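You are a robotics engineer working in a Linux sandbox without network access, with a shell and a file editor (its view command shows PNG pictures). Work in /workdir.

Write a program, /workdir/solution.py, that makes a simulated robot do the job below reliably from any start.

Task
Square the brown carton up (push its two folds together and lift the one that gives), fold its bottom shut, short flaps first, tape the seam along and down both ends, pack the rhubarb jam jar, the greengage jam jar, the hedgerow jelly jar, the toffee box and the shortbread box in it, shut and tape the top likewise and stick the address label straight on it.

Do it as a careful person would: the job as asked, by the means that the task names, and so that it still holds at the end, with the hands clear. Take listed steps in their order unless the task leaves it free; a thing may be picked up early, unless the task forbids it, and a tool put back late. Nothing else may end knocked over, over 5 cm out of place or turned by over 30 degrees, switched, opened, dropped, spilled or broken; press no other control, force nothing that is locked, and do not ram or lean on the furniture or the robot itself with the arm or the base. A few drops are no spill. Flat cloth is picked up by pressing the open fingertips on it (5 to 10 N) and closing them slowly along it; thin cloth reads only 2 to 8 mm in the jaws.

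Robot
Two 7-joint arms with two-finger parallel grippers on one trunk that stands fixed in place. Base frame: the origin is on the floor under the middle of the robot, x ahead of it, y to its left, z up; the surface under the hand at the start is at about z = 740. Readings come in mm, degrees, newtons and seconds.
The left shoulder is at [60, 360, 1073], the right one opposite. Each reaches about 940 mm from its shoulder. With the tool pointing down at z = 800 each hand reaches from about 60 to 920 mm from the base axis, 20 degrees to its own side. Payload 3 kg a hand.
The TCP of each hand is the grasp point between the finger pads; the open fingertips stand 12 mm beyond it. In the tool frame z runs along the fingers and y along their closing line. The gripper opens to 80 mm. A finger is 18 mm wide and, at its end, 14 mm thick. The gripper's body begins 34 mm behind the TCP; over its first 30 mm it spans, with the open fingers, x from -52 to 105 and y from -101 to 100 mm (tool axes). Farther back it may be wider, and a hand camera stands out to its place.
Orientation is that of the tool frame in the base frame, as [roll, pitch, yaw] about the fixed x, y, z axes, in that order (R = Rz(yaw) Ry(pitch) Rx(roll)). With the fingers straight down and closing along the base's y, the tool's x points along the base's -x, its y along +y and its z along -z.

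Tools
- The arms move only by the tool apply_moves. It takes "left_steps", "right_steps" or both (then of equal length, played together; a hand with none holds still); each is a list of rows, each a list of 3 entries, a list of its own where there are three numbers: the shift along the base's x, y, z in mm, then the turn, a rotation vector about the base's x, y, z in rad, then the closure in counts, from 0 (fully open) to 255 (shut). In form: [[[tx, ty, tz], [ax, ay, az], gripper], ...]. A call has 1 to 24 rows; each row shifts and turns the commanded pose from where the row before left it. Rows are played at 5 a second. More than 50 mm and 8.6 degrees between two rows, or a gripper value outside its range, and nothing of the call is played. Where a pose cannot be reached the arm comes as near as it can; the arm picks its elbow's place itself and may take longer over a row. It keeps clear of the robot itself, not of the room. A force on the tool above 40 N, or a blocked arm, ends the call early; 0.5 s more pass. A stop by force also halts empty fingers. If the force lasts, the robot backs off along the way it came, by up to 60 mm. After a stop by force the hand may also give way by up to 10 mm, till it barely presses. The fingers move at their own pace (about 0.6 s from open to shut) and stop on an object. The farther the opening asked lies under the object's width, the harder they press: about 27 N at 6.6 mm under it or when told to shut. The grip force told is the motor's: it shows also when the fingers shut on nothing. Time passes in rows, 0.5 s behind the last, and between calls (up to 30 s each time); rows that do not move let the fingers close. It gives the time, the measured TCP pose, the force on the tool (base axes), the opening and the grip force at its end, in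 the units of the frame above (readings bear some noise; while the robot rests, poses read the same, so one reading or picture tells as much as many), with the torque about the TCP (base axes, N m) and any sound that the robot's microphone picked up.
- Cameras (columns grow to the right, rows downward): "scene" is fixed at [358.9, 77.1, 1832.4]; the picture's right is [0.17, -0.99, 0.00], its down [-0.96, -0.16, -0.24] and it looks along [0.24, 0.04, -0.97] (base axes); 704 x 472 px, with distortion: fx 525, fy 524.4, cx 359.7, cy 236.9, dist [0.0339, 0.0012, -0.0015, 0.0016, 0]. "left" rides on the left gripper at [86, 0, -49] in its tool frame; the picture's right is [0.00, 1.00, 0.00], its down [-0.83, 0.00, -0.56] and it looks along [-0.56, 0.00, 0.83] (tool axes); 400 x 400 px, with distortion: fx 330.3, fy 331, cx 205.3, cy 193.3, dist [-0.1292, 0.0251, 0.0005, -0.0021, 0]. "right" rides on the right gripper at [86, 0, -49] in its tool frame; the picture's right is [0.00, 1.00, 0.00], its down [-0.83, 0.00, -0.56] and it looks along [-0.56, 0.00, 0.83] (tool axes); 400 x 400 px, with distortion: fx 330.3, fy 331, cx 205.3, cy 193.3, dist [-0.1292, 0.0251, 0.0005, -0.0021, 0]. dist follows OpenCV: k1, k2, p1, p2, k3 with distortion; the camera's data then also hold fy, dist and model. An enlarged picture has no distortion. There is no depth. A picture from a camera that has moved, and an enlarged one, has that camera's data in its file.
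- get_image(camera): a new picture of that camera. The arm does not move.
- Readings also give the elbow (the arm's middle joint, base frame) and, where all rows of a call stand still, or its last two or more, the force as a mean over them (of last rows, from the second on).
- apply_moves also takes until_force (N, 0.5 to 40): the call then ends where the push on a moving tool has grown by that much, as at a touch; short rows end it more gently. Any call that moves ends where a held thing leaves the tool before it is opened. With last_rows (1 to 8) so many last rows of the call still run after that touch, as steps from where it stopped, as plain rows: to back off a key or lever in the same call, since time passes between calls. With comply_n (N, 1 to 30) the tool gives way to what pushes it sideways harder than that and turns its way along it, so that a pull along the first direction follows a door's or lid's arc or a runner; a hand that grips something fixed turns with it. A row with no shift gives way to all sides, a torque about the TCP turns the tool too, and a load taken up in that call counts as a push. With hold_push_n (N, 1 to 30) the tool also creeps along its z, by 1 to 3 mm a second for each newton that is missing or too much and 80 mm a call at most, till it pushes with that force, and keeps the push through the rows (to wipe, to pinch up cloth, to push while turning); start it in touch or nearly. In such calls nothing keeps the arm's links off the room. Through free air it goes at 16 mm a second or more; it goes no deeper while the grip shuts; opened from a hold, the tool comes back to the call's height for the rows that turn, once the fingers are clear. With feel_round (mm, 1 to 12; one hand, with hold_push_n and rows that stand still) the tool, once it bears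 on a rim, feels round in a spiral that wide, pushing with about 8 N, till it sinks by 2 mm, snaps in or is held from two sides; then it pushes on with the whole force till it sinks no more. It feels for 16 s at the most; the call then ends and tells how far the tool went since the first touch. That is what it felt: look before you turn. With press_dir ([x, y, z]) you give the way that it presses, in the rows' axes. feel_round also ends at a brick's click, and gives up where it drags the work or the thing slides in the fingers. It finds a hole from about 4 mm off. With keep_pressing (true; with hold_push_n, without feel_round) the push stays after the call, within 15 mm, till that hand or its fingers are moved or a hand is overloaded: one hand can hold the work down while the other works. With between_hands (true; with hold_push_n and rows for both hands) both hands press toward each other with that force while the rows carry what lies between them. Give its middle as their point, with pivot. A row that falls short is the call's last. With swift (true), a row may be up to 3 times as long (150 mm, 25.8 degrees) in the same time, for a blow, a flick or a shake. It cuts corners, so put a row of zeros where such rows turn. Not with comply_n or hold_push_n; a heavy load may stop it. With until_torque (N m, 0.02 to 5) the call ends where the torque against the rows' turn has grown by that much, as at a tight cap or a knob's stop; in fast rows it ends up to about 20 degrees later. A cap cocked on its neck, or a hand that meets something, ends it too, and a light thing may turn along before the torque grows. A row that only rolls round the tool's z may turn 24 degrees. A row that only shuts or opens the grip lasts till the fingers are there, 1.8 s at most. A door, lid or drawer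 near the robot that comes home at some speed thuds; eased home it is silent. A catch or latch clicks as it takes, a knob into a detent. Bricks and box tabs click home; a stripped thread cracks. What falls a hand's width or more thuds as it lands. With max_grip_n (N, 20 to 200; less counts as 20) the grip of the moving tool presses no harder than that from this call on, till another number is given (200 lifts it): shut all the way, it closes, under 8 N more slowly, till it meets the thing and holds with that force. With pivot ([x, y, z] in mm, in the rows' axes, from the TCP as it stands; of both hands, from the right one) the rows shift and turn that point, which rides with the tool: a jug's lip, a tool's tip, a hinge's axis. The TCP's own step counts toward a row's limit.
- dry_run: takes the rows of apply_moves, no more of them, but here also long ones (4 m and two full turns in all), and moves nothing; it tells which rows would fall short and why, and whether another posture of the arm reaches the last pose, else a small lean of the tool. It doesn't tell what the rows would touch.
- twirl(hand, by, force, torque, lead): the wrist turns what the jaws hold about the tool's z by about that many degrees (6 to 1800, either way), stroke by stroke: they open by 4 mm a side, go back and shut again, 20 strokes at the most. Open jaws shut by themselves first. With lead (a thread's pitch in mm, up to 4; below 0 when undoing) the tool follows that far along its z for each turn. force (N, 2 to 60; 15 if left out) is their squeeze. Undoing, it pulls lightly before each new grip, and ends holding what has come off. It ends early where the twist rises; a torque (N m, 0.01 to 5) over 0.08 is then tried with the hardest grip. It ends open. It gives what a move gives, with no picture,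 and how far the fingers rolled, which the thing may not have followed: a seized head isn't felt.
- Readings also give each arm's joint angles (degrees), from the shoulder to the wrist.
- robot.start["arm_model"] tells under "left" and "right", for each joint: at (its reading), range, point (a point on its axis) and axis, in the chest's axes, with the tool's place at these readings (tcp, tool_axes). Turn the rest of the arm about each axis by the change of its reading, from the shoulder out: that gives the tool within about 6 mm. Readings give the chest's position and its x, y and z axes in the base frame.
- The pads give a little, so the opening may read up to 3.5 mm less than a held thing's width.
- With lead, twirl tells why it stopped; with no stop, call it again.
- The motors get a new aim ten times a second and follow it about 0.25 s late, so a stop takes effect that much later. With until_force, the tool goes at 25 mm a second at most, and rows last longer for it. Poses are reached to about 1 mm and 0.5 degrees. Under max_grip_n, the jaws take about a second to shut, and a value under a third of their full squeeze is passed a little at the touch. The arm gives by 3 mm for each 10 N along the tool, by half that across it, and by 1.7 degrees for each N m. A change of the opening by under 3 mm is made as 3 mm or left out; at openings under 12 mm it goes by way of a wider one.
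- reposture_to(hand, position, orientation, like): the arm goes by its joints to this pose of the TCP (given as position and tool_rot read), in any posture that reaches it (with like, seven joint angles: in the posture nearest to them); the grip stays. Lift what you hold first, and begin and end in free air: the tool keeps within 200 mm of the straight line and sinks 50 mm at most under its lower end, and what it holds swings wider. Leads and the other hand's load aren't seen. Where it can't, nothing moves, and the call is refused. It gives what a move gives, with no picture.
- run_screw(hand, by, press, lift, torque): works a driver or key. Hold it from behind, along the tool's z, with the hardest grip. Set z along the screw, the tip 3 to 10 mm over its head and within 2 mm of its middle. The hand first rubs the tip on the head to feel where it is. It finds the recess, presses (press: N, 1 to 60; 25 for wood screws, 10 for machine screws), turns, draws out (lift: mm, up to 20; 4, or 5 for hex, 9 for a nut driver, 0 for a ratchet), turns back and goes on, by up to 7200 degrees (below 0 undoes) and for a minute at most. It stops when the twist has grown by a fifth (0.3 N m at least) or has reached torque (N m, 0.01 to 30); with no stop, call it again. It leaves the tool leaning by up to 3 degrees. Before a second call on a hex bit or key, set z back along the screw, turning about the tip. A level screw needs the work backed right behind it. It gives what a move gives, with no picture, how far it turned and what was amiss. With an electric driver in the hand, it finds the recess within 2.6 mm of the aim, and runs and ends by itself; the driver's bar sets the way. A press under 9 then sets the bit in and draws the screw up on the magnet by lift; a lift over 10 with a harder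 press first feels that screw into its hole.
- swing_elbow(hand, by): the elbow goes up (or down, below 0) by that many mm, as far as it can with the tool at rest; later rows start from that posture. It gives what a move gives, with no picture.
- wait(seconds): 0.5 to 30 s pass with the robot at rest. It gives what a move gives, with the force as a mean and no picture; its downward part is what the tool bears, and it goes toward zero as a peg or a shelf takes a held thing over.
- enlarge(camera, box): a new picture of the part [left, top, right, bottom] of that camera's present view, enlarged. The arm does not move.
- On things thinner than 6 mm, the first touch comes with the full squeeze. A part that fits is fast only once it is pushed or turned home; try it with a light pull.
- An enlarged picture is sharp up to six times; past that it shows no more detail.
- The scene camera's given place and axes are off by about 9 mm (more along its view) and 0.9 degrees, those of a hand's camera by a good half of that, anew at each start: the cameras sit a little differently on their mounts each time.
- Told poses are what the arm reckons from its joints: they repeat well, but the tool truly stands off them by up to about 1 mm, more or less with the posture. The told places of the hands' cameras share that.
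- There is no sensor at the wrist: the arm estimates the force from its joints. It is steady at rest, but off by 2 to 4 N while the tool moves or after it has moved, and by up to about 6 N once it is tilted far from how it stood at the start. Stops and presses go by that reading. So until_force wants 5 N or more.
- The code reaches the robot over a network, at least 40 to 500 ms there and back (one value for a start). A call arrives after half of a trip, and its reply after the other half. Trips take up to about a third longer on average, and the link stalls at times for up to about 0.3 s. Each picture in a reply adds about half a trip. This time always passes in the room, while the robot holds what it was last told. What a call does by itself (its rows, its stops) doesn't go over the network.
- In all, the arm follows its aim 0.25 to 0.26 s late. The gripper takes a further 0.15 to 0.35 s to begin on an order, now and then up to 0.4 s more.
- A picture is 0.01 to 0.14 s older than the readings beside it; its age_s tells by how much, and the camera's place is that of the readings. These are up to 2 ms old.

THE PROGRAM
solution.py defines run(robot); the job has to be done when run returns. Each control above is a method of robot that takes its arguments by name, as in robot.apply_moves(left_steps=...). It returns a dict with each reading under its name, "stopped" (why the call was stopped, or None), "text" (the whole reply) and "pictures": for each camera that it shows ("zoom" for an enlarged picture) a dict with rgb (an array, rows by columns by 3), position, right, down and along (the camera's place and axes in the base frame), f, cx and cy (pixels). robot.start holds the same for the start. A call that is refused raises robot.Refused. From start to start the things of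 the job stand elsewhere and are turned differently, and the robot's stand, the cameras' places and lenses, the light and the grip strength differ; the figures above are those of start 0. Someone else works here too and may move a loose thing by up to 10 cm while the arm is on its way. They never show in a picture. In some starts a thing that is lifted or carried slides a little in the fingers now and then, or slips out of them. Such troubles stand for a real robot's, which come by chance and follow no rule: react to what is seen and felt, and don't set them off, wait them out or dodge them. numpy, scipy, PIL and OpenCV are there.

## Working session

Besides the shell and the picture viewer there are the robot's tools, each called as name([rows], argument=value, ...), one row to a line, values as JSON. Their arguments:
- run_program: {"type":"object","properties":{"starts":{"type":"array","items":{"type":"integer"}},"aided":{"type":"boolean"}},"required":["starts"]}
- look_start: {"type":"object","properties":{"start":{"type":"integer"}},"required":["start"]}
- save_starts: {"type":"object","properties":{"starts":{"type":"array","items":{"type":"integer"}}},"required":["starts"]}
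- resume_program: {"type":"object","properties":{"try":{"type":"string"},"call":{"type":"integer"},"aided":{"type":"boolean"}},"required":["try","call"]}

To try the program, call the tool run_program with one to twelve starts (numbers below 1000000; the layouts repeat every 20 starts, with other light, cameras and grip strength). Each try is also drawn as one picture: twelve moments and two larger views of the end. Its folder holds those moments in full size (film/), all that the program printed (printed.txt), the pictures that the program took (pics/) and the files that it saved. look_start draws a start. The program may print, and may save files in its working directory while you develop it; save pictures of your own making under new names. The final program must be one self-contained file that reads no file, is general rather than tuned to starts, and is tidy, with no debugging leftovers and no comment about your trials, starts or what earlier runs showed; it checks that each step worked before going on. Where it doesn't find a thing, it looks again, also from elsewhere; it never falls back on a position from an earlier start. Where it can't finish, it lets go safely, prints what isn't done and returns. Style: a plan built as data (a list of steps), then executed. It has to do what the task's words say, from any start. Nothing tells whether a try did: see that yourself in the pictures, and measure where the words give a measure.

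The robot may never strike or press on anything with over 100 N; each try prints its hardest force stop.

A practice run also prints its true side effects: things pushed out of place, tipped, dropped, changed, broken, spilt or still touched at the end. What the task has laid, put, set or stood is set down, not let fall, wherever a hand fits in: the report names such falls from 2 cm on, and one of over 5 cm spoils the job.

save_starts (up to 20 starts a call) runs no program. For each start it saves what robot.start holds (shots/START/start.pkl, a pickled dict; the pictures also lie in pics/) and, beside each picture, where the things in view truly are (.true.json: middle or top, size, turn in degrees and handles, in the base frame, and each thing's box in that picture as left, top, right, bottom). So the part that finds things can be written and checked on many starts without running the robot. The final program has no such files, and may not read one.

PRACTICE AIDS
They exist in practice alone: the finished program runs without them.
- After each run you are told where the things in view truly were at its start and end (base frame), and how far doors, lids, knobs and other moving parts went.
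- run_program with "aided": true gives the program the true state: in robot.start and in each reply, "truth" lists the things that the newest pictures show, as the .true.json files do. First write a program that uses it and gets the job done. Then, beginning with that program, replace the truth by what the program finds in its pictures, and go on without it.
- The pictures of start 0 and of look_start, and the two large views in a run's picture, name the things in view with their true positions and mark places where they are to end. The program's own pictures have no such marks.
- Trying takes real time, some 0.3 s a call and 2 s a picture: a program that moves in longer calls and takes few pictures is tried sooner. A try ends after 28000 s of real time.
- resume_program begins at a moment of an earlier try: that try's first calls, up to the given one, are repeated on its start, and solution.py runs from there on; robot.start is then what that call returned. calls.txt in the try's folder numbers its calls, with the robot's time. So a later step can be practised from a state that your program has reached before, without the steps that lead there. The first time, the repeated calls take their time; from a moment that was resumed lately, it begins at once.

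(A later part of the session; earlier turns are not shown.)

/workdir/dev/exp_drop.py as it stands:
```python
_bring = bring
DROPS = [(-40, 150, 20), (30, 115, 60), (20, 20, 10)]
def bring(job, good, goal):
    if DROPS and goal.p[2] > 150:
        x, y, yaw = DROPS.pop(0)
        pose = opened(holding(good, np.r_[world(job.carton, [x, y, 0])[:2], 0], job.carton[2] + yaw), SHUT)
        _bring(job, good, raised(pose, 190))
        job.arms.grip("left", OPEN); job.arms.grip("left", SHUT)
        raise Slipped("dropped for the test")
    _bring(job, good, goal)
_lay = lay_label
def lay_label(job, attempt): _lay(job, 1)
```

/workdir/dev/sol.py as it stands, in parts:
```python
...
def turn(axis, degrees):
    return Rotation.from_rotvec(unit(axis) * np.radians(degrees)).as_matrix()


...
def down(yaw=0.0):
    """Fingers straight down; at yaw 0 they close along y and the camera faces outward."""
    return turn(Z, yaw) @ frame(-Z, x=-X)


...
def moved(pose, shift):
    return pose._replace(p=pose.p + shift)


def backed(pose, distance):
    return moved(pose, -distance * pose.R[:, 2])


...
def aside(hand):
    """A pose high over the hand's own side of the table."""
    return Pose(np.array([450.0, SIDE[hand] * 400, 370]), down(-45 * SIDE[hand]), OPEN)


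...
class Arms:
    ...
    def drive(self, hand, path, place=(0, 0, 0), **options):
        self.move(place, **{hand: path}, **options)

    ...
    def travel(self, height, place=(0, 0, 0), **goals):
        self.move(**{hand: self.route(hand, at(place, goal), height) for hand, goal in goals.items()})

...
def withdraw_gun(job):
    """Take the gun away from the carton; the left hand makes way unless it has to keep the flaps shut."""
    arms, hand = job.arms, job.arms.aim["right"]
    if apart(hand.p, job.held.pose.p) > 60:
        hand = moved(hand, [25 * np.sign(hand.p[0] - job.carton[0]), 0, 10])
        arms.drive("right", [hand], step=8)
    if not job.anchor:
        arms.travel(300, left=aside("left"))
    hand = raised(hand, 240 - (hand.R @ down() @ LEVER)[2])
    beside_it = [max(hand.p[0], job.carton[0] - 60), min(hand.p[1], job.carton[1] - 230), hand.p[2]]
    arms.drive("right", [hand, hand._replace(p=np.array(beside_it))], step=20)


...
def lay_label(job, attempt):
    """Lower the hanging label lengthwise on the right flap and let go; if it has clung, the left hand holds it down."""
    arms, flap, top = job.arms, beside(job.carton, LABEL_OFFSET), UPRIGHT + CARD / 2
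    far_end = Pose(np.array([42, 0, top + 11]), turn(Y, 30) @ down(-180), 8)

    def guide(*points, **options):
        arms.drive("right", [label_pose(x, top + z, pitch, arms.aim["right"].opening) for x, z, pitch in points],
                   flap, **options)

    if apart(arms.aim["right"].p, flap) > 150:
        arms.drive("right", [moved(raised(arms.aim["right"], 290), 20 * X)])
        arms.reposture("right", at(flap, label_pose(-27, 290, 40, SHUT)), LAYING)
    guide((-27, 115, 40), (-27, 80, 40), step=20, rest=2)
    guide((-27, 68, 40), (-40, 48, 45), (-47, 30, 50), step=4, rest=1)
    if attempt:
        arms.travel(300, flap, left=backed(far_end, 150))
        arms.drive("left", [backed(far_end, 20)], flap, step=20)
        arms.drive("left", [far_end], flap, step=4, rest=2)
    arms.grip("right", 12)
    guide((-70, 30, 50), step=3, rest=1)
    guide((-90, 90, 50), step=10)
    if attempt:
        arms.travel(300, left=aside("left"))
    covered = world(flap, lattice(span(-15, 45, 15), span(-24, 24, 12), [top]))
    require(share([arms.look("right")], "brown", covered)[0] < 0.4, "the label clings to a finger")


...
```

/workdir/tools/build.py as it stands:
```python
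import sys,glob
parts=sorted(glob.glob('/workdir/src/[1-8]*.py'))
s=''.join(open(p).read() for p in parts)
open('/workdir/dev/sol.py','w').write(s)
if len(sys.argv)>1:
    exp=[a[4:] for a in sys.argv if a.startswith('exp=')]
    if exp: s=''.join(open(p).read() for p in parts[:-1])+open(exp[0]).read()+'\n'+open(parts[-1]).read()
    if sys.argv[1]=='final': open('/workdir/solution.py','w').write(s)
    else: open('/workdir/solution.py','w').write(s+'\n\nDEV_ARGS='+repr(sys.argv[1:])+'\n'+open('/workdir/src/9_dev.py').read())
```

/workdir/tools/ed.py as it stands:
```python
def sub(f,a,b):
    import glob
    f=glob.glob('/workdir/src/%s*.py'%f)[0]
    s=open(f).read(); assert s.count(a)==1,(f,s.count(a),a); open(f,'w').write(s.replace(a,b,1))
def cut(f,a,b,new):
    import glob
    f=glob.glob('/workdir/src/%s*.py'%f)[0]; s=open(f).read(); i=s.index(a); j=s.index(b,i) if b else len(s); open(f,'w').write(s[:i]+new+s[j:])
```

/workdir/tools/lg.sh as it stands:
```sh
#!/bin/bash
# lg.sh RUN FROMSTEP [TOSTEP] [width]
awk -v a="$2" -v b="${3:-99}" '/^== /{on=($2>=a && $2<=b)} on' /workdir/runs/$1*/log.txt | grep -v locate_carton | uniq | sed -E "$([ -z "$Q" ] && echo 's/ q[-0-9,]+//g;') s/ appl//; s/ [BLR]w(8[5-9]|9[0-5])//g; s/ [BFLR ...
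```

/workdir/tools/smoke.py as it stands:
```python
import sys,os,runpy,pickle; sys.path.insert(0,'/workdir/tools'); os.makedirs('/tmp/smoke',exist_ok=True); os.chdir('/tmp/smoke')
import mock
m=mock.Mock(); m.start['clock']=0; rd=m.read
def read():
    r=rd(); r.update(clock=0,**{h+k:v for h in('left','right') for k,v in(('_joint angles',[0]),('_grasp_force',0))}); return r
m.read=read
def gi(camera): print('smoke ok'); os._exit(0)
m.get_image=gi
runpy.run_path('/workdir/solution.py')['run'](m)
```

```bash
cd /workdir; tools/lg.sh 080_start60 24 24 150 | grep -v "fit card" | sed -n 6,50p
```

```text
319 take:912 |l 826,427,48 F-0,-1,2 w58 (569,193,792 y-2.0 t90) Ft-85 Rt-26 
320 take:913 |l 826,427,49 F-1,-1,2 w39g29 <shor -14,-1,21 t0> (569,193,792 y-2.0 t90) Ft-85 Rt-26 
321 carry:856 |l 521,260,190 F0,-2,2 w39g29 <shor -13,1,21 t0> (569,193,792 y-2.0 t90) Ft-85 Lt-26 Rt-26 
 moved shortbread box 533,264,909 -> 507,344,760 t90 seen 321
322 bring:1717 |l 521,260,190 F0,-2,3 w80 (569,193,792 y-2.0 t90) Ft-85 Lt-26 Rt-26 
323 bring:1717 |l 521,260,190 F0,-2,3 w0g22 (569,193,792 y-2.0 t90) Ft-85 Lt-26 Rt-26 
!! pack the shortbread box: dropped for the test
324 free_hand:1770 |l 521,260,330 F-3,-2,0 w0g23 (569,193,792 y-2.0 t90) Bt-84 Ft-85 Lt-26 Rt-26 
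325 free_hand:1771 repo |l 826,426,300 F-0,-1,1 w0g22 (569,193,792 y-2.0 t90) Ft-85 Rt-26 
326 free_hand:1776 |l 827,426,300 F0,-0,1 w58 (569,193,792 y-2.0 t90) Ft-85 Rt-26 
327 free_hand:1777 |l 827,426,300 F0,-0,1 w58 (569,193,792 y-2.0 t90) Ft-85 Rt-26 
 est [569.9 111.3 -1.6]
== 24 pack the shortbread box @327 t=779 AGAIN
328 take_off_carton:1012 |l 536,202,382 F0,-2,2 w80 (569,193,792 y-2.0 t90) Bt-84 Ft-85 Lt-26 Rt-26 
330 take_off_carton:1012 |l 592,217,382 F-1,-1,1 w80 (569,193,792 y-2.0 t90) Bt-84 Ft-85 Lt-26 Rt-26 
332 take_off_carton:1012 |l 544,155,382 F-2,0,0 w80 (569,193,792 y-2.0 t90) Bt-84 Ft-85 Lt-26 Rt-26 
333 take_off_carton:1012 |l 543,152,382 F0,0,2 w80 (569,193,792 y-2.0 t90) Bt-84 Ft-85 Lt-26 Rt-26 
336 pinpoint:733 |l 442,304,367 F-0,-0,-0 w80 (569,193,792 y-2.0 t90) Bt-84 Ft-85 Lt-26 Rt-26 
 fit yellow [506.2 352. 0. ] -> [501.7 349.6 0.3] [50]
338 carry:856 |l 449,363,150 F-1,-2,1 w80 (569,193,792 y-2.0 t90) Ft-85 Lt-26 Rt-26 
 fit yellow [489.7 358.6 0.3] -> [488.7 353. 1. ] [25]
 fit yellow [483.7 367.6 0. ] -> [488.2 368.3 2.2] [58]
340 carry:856 |l 460,367,152 F-1,-1,0 w80 (569,193,792 y-2.0 t90) Ft-85 Lt-26 Rt-26 
 fit yellow [488.2 359.3 -7.8] -> [492.3 364.6 1.8] [27]
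342 pinpoint:733 |l 398,420,368 F-1,-2,1 w80 (569,193,792 y-2.0 t90) Ft-85 Lt-26 
344 pinpoint:733 |l 540,458,368 F-1,-0,0 w80 (569,193,792 y-2.0 t90) Ft-85 Lt-26 
 fit yellow [512.2 371.3 2.2] -> [513.2 368.2 0.8] [76]
346 carry:856 |l 462,380,149 F-1,2,1 w80 (569,193,792 y-2.0 t90) Ft-85 Lt-26 Rt-26 
 fit yellow [495.2 371.2 0.8] -> [489.6 370.6 1.6] [55]
348 carry:856 |l 462,368,153 F-1,-1,1 w80 (569,193,792 y-2.0 t90) Ft-85 Lt-26 Rt-26 
 fit yellow [495.6 358.6 1.6] -> [492.5 365.9 3.8] [49]
350 carry:856 |l 455,368,92 F-1,-1,2 w80 (569,193,792 y-2.0 t90) Ft-85 Lt-26 Rt-26 
351 take:912 |l 465,362,48 F-1,2,2 w80 (569,193,792 y-2.0 t90) Ft-85 Lt-26 Rt-26 
352 take:913 |l 465,362,48 F-1,2,2 w0g22 (569,193,792 y-2.0 t90) Ft-85 Lt-26 Rt-26 
353 take:915 |l 441,374,149 F1,-1,1 w79 (569,193,792 y-2.0 t90) Ft-85 Lt-26 Rt-26 
!! pack the shortbread box: the shortbread box is not between the fingers
 est [569.9 111.3 -1.6]
== 24 pack the shortbread box @353 t=827 AGAIN
 fit yellow [492.5 362.9 3.8] -> [497.1 361.6 12.2] [78]
355 carry:856 |l 545,384,149 F-3,-1,2 w79 (569,193,792 y-2.0 t90) Ft-85 Lt-26 Rt-26 
 fit yellow [521.1 361.6 12.2] -> [520.8 363.5 12.6] [36]
 fit yellow [533.1 367.6 20. ] -> [534.7 366.2 11.7] [65]
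357 carry:856 |l 561,372,152 F0,-2,2 w79 (569,193,792 y-2.0 t90) Ft-85 Lt-26 Rt-26 
358 carry:856 |l 563,371,152 F-1,-1,1 w79 (569,193,792 y-2.0 t90) Ft-85 Lt-26 Rt-26 
 fit yellow [510.7 342.2 11.7] -> [515.3 339.3 10.7] [86]
```

```bash
cd /workdir; sed -i 's/^DROPS = .*/DROPS = [(30, 112, 60), (20, 22, 10)]/' dev/exp_drop.py
python3 tools/build.py tries=3 from=078_start60:20 at=24 exp=dev/exp_drop.py
```

```text
(no output)
```

resume_program(try="078_start60", call=314, aided=true)

```text
start 60: the program ran to its end; ended at 1266 s after 211 calls; force stops 0; side effects: parcel label is still touched; picture: runs/081_start60/film.png
truly, at the start (base frame, mm): brown carton middle [576.0, 115.0, 742.0], turned -75.0 degrees; rhubarb jam jar middle [629.0, 390.0, 771.0], turned -165.0 degrees; brown carton inside top [533.0, 103.0, 823.0], turned -75.0 degrees; greengage jam jar middle [727.0, 374.0, 771.0], turned -154.0 degrees; hedgerow jelly jar middle [596.0, 306.0, 771.0], turned 161.0 degrees; toffee box middle [701.0, 473.0, 770.0], turned -24.0 degrees; shortbread box middle [837.0, 418.0, 767.0], turned 154.0 degrees; address label middle [735.0, -370.0, 815.0], turned -90.0 degrees; brown carton back bottom flap middle [529.0, -63.0, 751.0], turned to 0.0 degrees (shut 90.0, open 0.0); brown carton front bottom flap middle [488.0, 91.0, 742.0], turned to 0.0 degrees (shut 90.0, open 0.0); brown carton left bottom flap middle [482.0, 126.0, 748.0], turned to 0.0 degrees (shut 90.0, open 0.0); brown carton back wall middle [617.0, -40.0, 751.0], turned to 178.0 degrees (shut 90.0, open 0.0); brown carton left wall middle [567.0, 149.0, 748.0], turned to 2.0 degrees (shut 90.0, open 0.0)
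truly, at the end (base frame, mm): brown carton middle [531.0, 185.0, 792.0], turned -1.0 degrees; address label middle [563.0, 70.0, 904.0], turned -89.0 degrees; brown carton back top flap middle [534.0, 62.0, 843.0], turned to 90.2 degrees (shut 90.0, open 0.0); brown carton front top flap middle [530.0, 144.0, 843.0], turned to 90.2 degrees (shut 90.0, open 0.0); brown carton right top flap middle [608.0, 101.0, 839.0], turned to 89.9 degrees (shut 90.0, open 0.0); brown carton back wall middle [534.0, 21.0, 792.0], turned to 91.8 degrees (shut 90.0, open 0.0); brown carton right wall middle [649.0, 101.0, 792.0], turned to 88.2 degrees (shut 90.0, open 0.0); red tape gun middle [691.0, -205.0, 769.0], turned -3.0 degrees; carton leaflet middle [1020.0, 59.0, 873.0], turned -91.0 degrees
truly, parts that move: brown carton back bottom flap turns from 90 (shut) to 0 (open) degrees: 0 at the start, 0 to 90 on the way, 90 at the end; brown carton front bottom flap turns from 90 (shut) to 0 (open) degrees: 0 at the start, 0 to 90.1 on the way, 90 at the end; brown carton left bottom flap turns from 90 (shut) to 0 (open) degrees: 0 at the start, 0 to 89.8 on the way, 89.7 at the end; brown carton back wall turns from 90 (shut) to 0 (open) degrees: 178 at the start, 91.8 to 178 on the way, 91.8 at the end; brown carton left wall turns from 90 (shut) to 0 (open) degrees: 2 at the start, 2 to 88.2 on the way, 88.2 at the end; brown carton left top flap turns from 90 (shut) to 0 (open) degrees: -25.6 at the start, -25.6 to 108.4 on the way, 89.9 at the end; brown carton back top flap turns from 90 (shut) to 0 (open) degrees: -84.4 at the start, -90.2 to 90.3 on the way, 90.2 at the end; brown carton right top flap turns from 90 (shut) to 0 (open) degrees: -26.3 at the start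, -26.3 to 108.7 on the way, 89.9 at the end
pack the shortbread box: dropped for the test
pack the shortbread box: dropped for the test
lay the label on: a hand fell short of its aim
lay the label on: a hand fell short of its aim
lay the label on: a hand fell short of its aim
Not done: lay the label on; press the label down; check the label; clear the hands
```

```bash
cd /workdir; tools/lg.sh 081_start60 24 25 130 | grep -v "fit card" | grep -E "fit|moved|==|take:|set_down|pack:" | head -50;  Q=1 tools/lg.sh 081_start60 31 35 330 | head -32
```

```text
== 24 pack the shortbread box @314 t=752 
 fit yellow [841.8 421.7 -25.8] -> [838.3 419.7 -26. ] [92]
319 take:912 |l 826,427,48 F-0,-1,2 w58 (569,193,792 y-2.0 t90) Ft-85 Rt-26 
320 take:913 |l 826,427,49 F-0,-0,2 w39g29 <shor -14,-1,21 t0> (569,193,792 y-2.0 t90) Ft-85 Rt-26 
 moved shortbread box 602,225,909 -> 602,225,873 t1 seen 321
== 24 pack the shortbread box @327 t=780 AGAIN
 fit yellow [601.5 226.3 60. 100. ] -> [603.8 224.5 57.6 103.8] [100 100 100]
337 take:912 |l 608,236,152 F-1,-0,2 w58 (569,193,792 y-2.0 t90) Ft-89 Lt-26 Rt-26 
338 take:913 |l 609,236,152 F-1,0,2 w39g29 <shor -13,-1,19 t0> (569,193,792 y-2.0 t90) Ft-90 Lt-26 Rt-26 
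340 set_down:589 |l 602,385,48 F-2,-1,1 w39g29 <shor -12,-1,19 t0> (569,193,792 y-2.0 t90) Ft-85 Rt-26 
 fit yellow [607. 372. 90.] -> [603.8 373.7 89.4] [98]
 fit yellow [606.8 370.7 89.4] -> [603.8 373.8 89.4] [98]
 fit yellow [606.8 370.8 89.4] -> [603.7 373.7 89.4] [100]
356 take:912 |l 604,387,49 F-1,-0,2 w58 (569,193,792 y-2.0 t90) Ft-85 Lt-26 Rt-26 
357 take:913 |l 604,387,49 F-1,-0,2 w39g29 <shor -14,-1,22 t0> (569,193,792 y-2.0 t90) Ft-85 Lt-26 Rt-26 
 moved shortbread box 591,131,909 -> 582,133,835 t3 seen 358
== 24 pack the shortbread box @364 t=848 AGAIN
 fit yellow [581.6 135.2 20. 70. ] -> [583.3 132.9 15.3 68. ] [100 95 100]
373 take:912 |l 570,130,117 F0,-1,2 w58 (569,193,792 y-2.0 t90) Ft-85 Lt-26 
374 take:913 |l 570,130,116 F0,-1,2 w39g29 <shor -13,1,21 t3> (569,193,792 y-2.0 t90) Ft-85 Lt-26 
377 set_down:589 |l 814,175,52 F-3,1,5 w39g29 <shor -15,-0,21 t3> (569,193,792 y-2.0 t90) Bt-84 Ft-85 Rt-26 
 fit yellow [799. 177. 0.] -> [800.6 174.2 0.5] [100]
 fit yellow [797.6 177.2 0.5] -> [800.6 174.2 0.5] [100]
 fit yellow [797.6 177.2 0.5] -> [800.8 174.2 0.3] [100]
393 take:912 |l 814,174,47 F-1,1,1 w58 (569,193,792 y-2.0 t90) Bt-84 Ft-85 Rt-26 
394 take:913 |l 814,174,47 F-0,1,1 w39g30 <shor -16,0,19 t0> (569,193,792 y-2.0 t90) Bt-84 Ft-85 Rt-26 
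397 pack:1039 |l 603,81,134 F0,1,-0 w39g28 <shor -14,1,19 t1> (569,193,792 y-2.0 t90) Bt-84 Ft-85 Lt-26 Rt-26 
398 pack:1040 |l 603,81,72 F-0,-1,2 w39g29 <shor -14,0,19 t0> (569,193,792 y-2.0 t90) Bt-89 Ft-85 Rt-26 
 moved shortbread box 617,81,793 -> 617,82,775 t0 seen 398
399 pack:1043 |l 603,81,72 F-1,1,3 w45 (569,193,792 y-2.0 t90) Bt-90 Ft-85 Rt-26 
400 pack:1044 |l 603,81,244 F-1,-0,0 w45 (569,193,792 y-2.0 t90) Bt-84 Ft-85 Lt-26 Rt-26 
401 pack:1045 |l 603,81,244 F-1,-0,0 w80 (569,193,792 y-2.0 t90) Bt-84 Ft-85 Lt-26 Rt-26 
== 25 check the shortbread box @401 t=923 
== 31 peel the label off @505 t=1210 
506 peel_label:1648 |l 449,400,369 F-1,-2,-1 w79 q-38,-34,28,142,16,69,-65 |r 736,-356,232 F-0,1,-1 w80 q0,30,7,93,-30,64,-69 (571,190,792 y1.0 t90) Bt90 Ft90 Lt90 Rt90 
 fit white [ 737.1 -370. -3. ] -> [ 736.3 -370.2 0.2] [99]
508 peel_label:1655 repo |r 736,-370,240 F1,-0,0 w80 q-74,83,91,117,-114,60,-38 (571,190,792 y1.0 t90) Bt90 Ft90 Lt90 Rt90 
509 peel_label:1656 |r 692,-370,90 F-2,-1,-0 w50 q-76,82,73,121,-130,47,-25 (571,190,792 y1.0 t90) Bt90 Ft90 Lt90 Rt90 
 moved address label 735,-370,815 -> 737,-370,825 t0 seen 509
510 peel_label:1658 |r 700,-370,112 F-2,-1,-1 w50 q-75,81,75,121,-127,48,-27 (571,190,792 y1.0 t90) Bt90 Ft90 Lt90 Rt90 
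511 peel_label:1659 |r 700,-371,112 F-0,-2,0 w0g29 q-75,81,75,121,-127,48,-26 <addr -1,-26,47 t10> (571,190,792 y1.0 t90) Bt90 Ft90 Lt90 Rt90 
512 peel_label:1660 |r 726,-370,230 F-1,-2,-0 w0g29 q-75,75,86,119,-111,53,-35 <addr -1,8,57 t59> (571,190,792 y1.0 t90) Bt90 Ft90 Lt90 Rt90 
 est [575.7 109. 1.3]
== 32 lay the label on @513 t=1235 
514 lay_label:1675 |r 747,-370,292 F-0,-2,-1 w0g29 q-73,73,92,114,-104,56,-40 <addr -1,7,58 t59> (571,190,792 y1.0 t90) Bt90 Ft90 Lt90 Rt90 
515 lay_label:1676 repo |r 550,71,290 F-1,-2,0 w0g29 q-17,27,70,119,-94,53,17 <addr 1,9,57 t51> (571,190,792 y1.0 t90) Bt90 Ft90 Lt90 Rt90 
516 guide:1671 |r 549,70,185 F0,-2,1 w0g29 q-7,38,59,119,-108,56,28 <addr 0,5,58 t46> (571,190,792 y1.0 t90) Bt90 Ft90 Lt90 Rt90 
517 guide:1671 |r 529,70,135 F3,0,1 w0g29 q-7,43,58,118,-102,54,24 <addr 1,-28,45 t0> (571,189,792 y1.0 t90) Bt90 Ft90 Lt90 Rt90 
518 lay_label:1680 |l 686,86,302 F-1,-1,0 w7 q10,62,34,28,-14,119,-145 (571,189,792 y1.0 t90) Bt90 Ft90 Lt90 Rt90 ['left hand out of reach, approached as far as the arm can: row 21 (row 21: the arm is stretched; short by 13.0 mm and 4.0 degrees)'] 
!! lay the label on: a hand fell short of its aim
 est [575.7 109. 1.3]
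== 32 lay the label on @518 t=1251 AGAIN
519 guide:1671 |r 549,70,185 F-1,-0,0 w0g29 q-8,38,60,119,-108,57,28 <addr 0,4,60 t46> (543,187,792 y0.0 t90) Bt90 Ft90 Lt90 Rt90 
520 guide:1671 |r 529,70,137 F2,-2,7 w0g30 q-7,43,58,118,-102,54,23 <addr 1,-29,46 t1> (540,187,792 y0.0 t90) Bt90 Ft90 Lt90 Rt90 
521 lay_label:1680 |l 685,85,302 F-1,-0,-0 w7 q11,62,31,28,-12,119,-145 (540,187,792 y0.0 t90) Bt90 Ft90 Lt90 Rt90 ['left hand out of reach, approached as far as the arm can: row 2 (row 2: the arm is stretched; short by 7.0 mm and 2.0 degrees)'] 
!! lay the label on: a hand fell short of its aim
 est [575.7 109. 1.3]
== 32 lay the label on @521 t=1258 AGAIN
522 guide:1671 |r 548,69,185 F-0,-1,1 w0g29 q-8,37,59,119,-108,56,28 <addr 0,4,59 t46> (541,186,792 y0.0 t90) Bt90 Ft90 Lt90 Rt90 
523 guide:1671 |r 530,69,137 F4,-2,6 w0g29 q-8,43,59,118,-102,54,23 <addr 1,-29,46 t1> (539,186,792 y-1.0 t90) Bt90 Ft90 Lt90 Rt90 
524 lay_label:1680 |l 685,85,300 F-1,-2,-1 w7 q12,62,28,28,-9,119,-146 (539,186,792 y-1.0 t90) Bt90 Ft90 Lt90 Rt90 ['left hand out of reach, approached as far as the arm can: row 2 (row 2: the arm is stretched; short by 7.0 mm and 2.0 degrees)'] 
!! lay the label on: a hand fell short of its aim
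 est [575.7 109. 1.3]
525 clear_hands:1727 |l 683,85,306 F-0,-1,-1 w7 q12,62,28,26,-9,120,-146 |r 528,69,214 F-0,-0,-0 w0g29 q-14,35,66,120,-92,53,17 <addr 0,6,60 t57> (531,185,792 y-1.0 t90) Bt90 Ft90 Lt90 Rt90 ['left hand out of reach, approached as far as the arm can: row 2 (row 2: the arm is stretched; short by 7.0 mm and 0.0 degrees)'] 
!! Not done: lay the label on; press the label down; check the label; clear the hands
```

```bash
cd /workdir; for d in runs/07[0158]* ; do grep -E "lay_label" $d/log.txt | sed -n 4p | sed -E "s/^[0-9]+ [^ ]+ appl/$(basename $d)/; s/ q[-0-9,]+//; s/\(.*//" ; done; sed -n 1,200p tools/mock.py | cut -c1-220 | head -70
```

```text
070_start49 |r 530,57,135 F1,0,2 w0 <addr -3,-26,37 t12> 
070_start53 |r 451,73,137 F-1,-0,6 w0 <addr 1,-30,49 t1> 
071_start41 |r 504,72,135 F3,-2,-1 w0 <addr 1,-28,45 t1> 
071_start46 |r 496,67,137 F3,-1,4 w0 <addr 0,-29,48 t0> 
071_start47 |r 495,75,136 F1,2,1 w0 <addr 1,-26,38 t9> 
071_start51 |r 498,61,137 F0,-1,6 w0 <addr 1,-30,49 t1> 
071_start54 |r 491,72,138 F-2,-4,7 w0 <addr 2,-30,52 t1> 
075_start43 |r 499,66,135 F2,2,0 w0 
075_start52 |r 468,67,136 F5,1,3 w0g28 <addr 1,-29,47 t0> 
075_start55 |r 496,74,137 F1,-0,7 w0g32 <addr 1,-29,49 t0> 
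075_start56 |r 492,69,136 F3,0,2 w0g26 <addr -0,-30,48 t0> 
075_start58 |r 499,66,135 F1,-3,2 w0g27 <addr 2,-28,43 t2> 
075_start65 |r 492,66,134 F3,-2,2 w0g21 <addr 1,-27,37 t8> 
075_start68 |r 505,73,135 F0,0,-1 w1 
075_start79 |r 463,71,134 F1,-1,-2 w0g32 <addr -3,-26,36 t9> 
078_start60 |r 530,73,136 F-0,-2,2 w0g29 <addr 1,-26,37 t11> 
078_start63 |r 492,68,136 F1,0,5 w0g22 <addr -1,-30,48 t0> 
078_start64 |r 500,63,136 F2,1,1 w0g27 <addr 0,-26,38 t9> 
078_start70 |r 500,32,135 F2,-2,0 w0 
078_start73 |r 458,59,137 F3,-0,3 w0g21 <addr -1,-29,48 t2> 
078_start78 |r 502,71,135 F1,0,0 w0g32 <addr 0,-28,43 t0> 
import sys; sys.path.insert(0,'/workdir/dev')
import warnings; warnings.simplefilter('ignore')
import os,types, traceback, collections, re
sol=types.ModuleType('sol'); sys.modules['sol']=sol; exec(compile(re.sub(r'if lags\[-1\] - min\(lags\) > 2','height = 11.5\n            if gap < 0',open('/workdir/dev/sol.py').read().replace('- HANDLE) > 3','- HANDLE) > 
from sol import *
from kin import K, armdist
np.set_printoptions(precision=0,suppress=True,linewidth=200)
class Mock:
    class Refused(Exception): pass
    def __init__(s):
        s.P={h:[np.array([450.,SIDE[h]*400,1100]),down(),80] for h in HANDS}; s.q={h:K[h].ik(*s.P[h][:2],[0,0,0,130,0,50,0])[0] for h in HANDS}; s.start=s.read(); s.worst={}; s.n=0; s.hands=[]
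    def read(s):
        r={'stopped':None,'text':'heard: rip, snap','pictures':{}}
        for h,(p,R,w) in s.P.items(): r.update({h+'_position':(p).tolist(),h+'_tool_rot':Rotation.from_matrix(R).as_euler('xyz',True),h+'_grip_width':max(w,50),h+'_ft_force':[0,0,0]})
        return r
    def apply_moves(s,**kw):
        s.n+=1; rows={h:kw[h+'_steps'] for h in HANDS if h+'_steps' in kw}; fr=[f for f in traceback.extract_stack()[:-1] if f.name not in ('call','play','move','drive','both','grip','travel','roll')][-1]; key=f'{fr.name
        for i in range(len(next(iter(rows.values())))):
            for h in rows:
                d,a,g=rows[h][i]; assert np.linalg.norm(d)<=50 and np.degrees(np.linalg.norm(a))<8.6
                s.P[h]=[s.P[h][0]+d,Rotation.from_rotvec(a).as_matrix()@s.P[h][1],80-g*80/255]
                q,e=K[h].ik(*s.P[h][:2],s.q[h],it=4,null=.02); s.q[h],e=K[h].ik(*s.P[h][:2],q,it=15)
                w=s.worst.setdefault(key,[0,(999,),None]); 
                if e>w[0]: w[0]=e; w[2]=(h,s.q[h].round())
            w[1]=min(w[1],armdist(s.q['left'],s.q['right'])[0])
        if 'v' in sys.argv and 'label' in key: print(key,s.q['right'].round(),(K['right'].fk(s.q['right'])[2][[3,5]]-TABLE).ravel())
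        return s.read()
    def reposture_to(s,hand,position,orientation,like):
        s.n+=1; s.P[hand][:2]=np.array(position),Rotation.from_euler('xyz',orientation,True).as_matrix(); s.q[hand],e=K[hand].ik(*s.P[hand][:2],like)
        if e>2: print('reposture fails',hand,position)
        return s.read()
    def wait(s,**k): s.n+=1; return s.read()
sol.share=lambda *a:(1,1); sol.require=lambda *a:None; sol.card_coverage=lambda *a:0
Arms.look=lambda s,h:None; sol.droop=lambda v:float(os.environ.get('D',0))
PLAN[:]=[p for p in PLAN if p.action is not check_tape]
sol.search=lambda v,sh,spots,yaws=None:(np.r_[spots.mean(0),0 if yaws is None else np.mean(yaws)],1)
sol.fit=lambda v,sh,g,*a,**k:(np.array(g,float),np.ones(1))
sol.pinpoint=lambda job,hand,name,shape,last,free=None:(last,None)
def go(front,gun,label,leaf,first=5):
    m=Mock(); job=Job(m); job.gun=np.array(gun,float); job.label=np.array(label,float); job.leaflet=np.array([leaf,0,0.]); job.front=front
    src=open('/workdir/dev/sol.py').read(); a=src.index("    y = job.gun[1] + 424"); exec('if 1:\n'+src[a:src.index('\n\n',a)],{**globals(),'job':job})
    job.carton=job.squaring_spot.copy(); job.goods={g.name:np.array([400+70*i,job.squaring_spot[1]+380,0]) for i,g in enumerate(GOODS)}
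    for st in PLAN[first:]: st.action(job,0,*st.arguments)
    print(job.squaring_spot,job.taping_spot,m.n,'calls')
    for k,w in m.worst.items():
        if w[0]>2 or w[1][0]<140: print('  ',k,'err %.0f'%w[0],'arms',w[1],w[2] if w[0]>2 else '')
if __name__=='__main__':
    for a in [(408,(615,-311,-1),(685,-470,0),835),(458,(688,-203,-2),(735,-370,0),900),(258,(537,-342,1),(519,-527,0),735),(308,(578,-157,5),(546,-329,0),770),(458,(619,-373,5),(685,-520,0),900)][:int(os.environ.get('N'
```

```bash
cd /workdir; python3 - <<'E'
import sys; sys.path.insert(0,'tools')
from ed import *
sub('70','turn(Y, 30) @ down(-180), 8)','turn(Z, 45) @ turn(Y, 25) @ down(-180), 8)')
sub('70','''        arms.travel(300, flap, left=backed(far_end, 150))
        arms.drive("left", [backed(far_end, 20)], flap, step=20)
''','''        arms.travel(200, flap, left=moved(backed(far_end, 50), 100 * Y))
        arms.drive("left", [backed(far_end, 50), backed(far_end, 15)], flap, step=20)
''')
sub('70','''        arms.travel(300, left=aside("left"))
    covered''','''        arms.drive("left", [backed(far_end, 50), moved(backed(far_end, 50), 100 * Y)], flap, step=20)
        arms.travel(200, left=aside("left"))
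    covered''')
E
python3 tools/build.py; sed -i 's/st.action(job,0,\*st.arguments)/st.action(job,int(st.action is sol.lay_label),*st.arguments)/; s/^sol.share=lambda \*a:(1,1)/sol.share=lambda *a:(.3,1)/' tools/mock.py; N=5 timeout 500 python3 tools/mock.py 2>&1 | grep -E "calls|label|Error|guide" | cut -c1-200
```

```text
[573.  33.   0.] [540. 110.   0.] 303 calls
   guide:1672 err 0 arms (110, 'w6', 'body') 
   lay_label:1682 err 0 arms (114, 'w7', 'body') 
   lay_label:1683 err 0 arms (111, 'w7', 'body') 
   lay_label:1684 err 0 arms (111, 'w7', 'body') 
   lay_label:1688 err 0 arms (123, 'w6', 'body') 
[600. 141.   0.] [572 110   0] 303 calls
   guide:1672 err 0 arms (110, 'w6', 'body') 
   lay_label:1682 err 0 arms (114, 'w7', 'body') 
   lay_label:1683 err 0 arms (111, 'w7', 'body') 
   lay_label:1684 err 0 arms (111, 'w7', 'body') 
   lay_label:1688 err 0 arms (123, 'w6', 'body') 
[500.   2.   0.] [500. 107.   0.] 327 calls
   guide:1672 err 0 arms (110, 'w6', 'body') 
   lay_label:1682 err 0 arms (114, 'w7', 'body') 
   lay_label:1683 err 0 arms (111, 'w7', 'body') 
   lay_label:1684 err 0 arms (111, 'w7', 'body') 
   lay_label:1688 err 0 arms (123, 'w6', 'body') 
[500. 187.   0.] [525. 143.   0.] 327 calls
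   guide:1672 err 0 arms (111, 'w6', 'body') 
   lay_label:1682 err 0 arms (114, 'w7', 'body') 
   lay_label:1683 err 0 arms (111, 'w7', 'body') 
   lay_label:1684 err 0 arms (111, 'w7', 'body') 
   lay_label:1688 err 0 arms (123, 'w6', 'body') 
[600. -29.   0.] [572.  76.   0.] 303 calls
   guide:1672 err 0 arms (110, 'w6', 'body') 
   lay_label:1682 err 0 arms (114, 'w7', 'body') 
   lay_label:1683 err 0 arms (111, 'w7', 'body') 
   lay_label:1684 err 0 arms (111, 'w7', 'body') 
   lay_label:1688 err 0 arms (123, 'w6', 'body') 
```

```bash
cd /workdir; grep -n "def armdist" -A16 dev/kin.py | cut -c1-220; N=1 timeout 500 python3 tools/mock.py 2>&1 | cut -c1-120
```

```text
43:def armdist(ql,qr):
44-    a,b=skeleton('left',ql),skeleton('right',qr); t=np.linspace(0,1,25)[:,None]; o=[]
45-    for n,(p,q) in a.items():
46-        for m,(r,s) in b.items():
47-            if n in('body','cam') and m in('body','cam'): continue
48-            o.append((round(float(np.linalg.norm((p+(q-p)*t)[:,None]-(r+(s-r)*t)[None],axis=2).min())),n,m))
49-    return sorted(o)[:5]
[573.  33.   0.] [540. 110.   0.] 303 calls
   fold_long_bottom_flaps:1302 err 0 arms (137, 'body', 'w7') 
   hold_shut:1290 err 0 arms (109, 'w7', 'body') 
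   start_tape:1529 err 0 arms (108, 'w7', 'body') 
   tape_seam:1576 err 0 arms (108, 'w7', 'body') 
   spread_flaps:1332 err 0 arms (100, 'fore', 'w7') 
   spread_flaps:1334 err 0 arms (106, 'fore', 'w7') 
   spread_flaps:1335 err 0 arms (114, 'fore', 'w7') 
   fold_long_top_flaps:1380 err 0 arms (135, 'body', 'w6') 
   fold_long_top_flaps:1382 err 0 arms (113, 'w7', 'body') 
   fold_long_top_flaps:1383 err 0 arms (113, 'w7', 'body') 
   fold_long_top_flaps:1385 err 0 arms (108, 'w7', 'body') 
   guide:1672 err 0 arms (110, 'w6', 'body') 
   lay_label:1682 err 0 arms (114, 'w7', 'body') 
   lay_label:1683 err 0 arms (111, 'w7', 'body') 
   lay_label:1684 err 0 arms (111, 'w7', 'body') 
   lay_label:1688 err 0 arms (123, 'w6', 'body') 
```

```bash
cd /workdir; cat > dev/exp_label.py <<'E'
_lay = lay_label
def lay_label(job, attempt): _lay(job, attempt or int(job.left_edge / 4 + job.front / 4) % 2)
E
python3 tools/build.py tries=3 exp=dev/exp_label.py; python3 -u tools/smoke.py
```

```text
smoke ok
```

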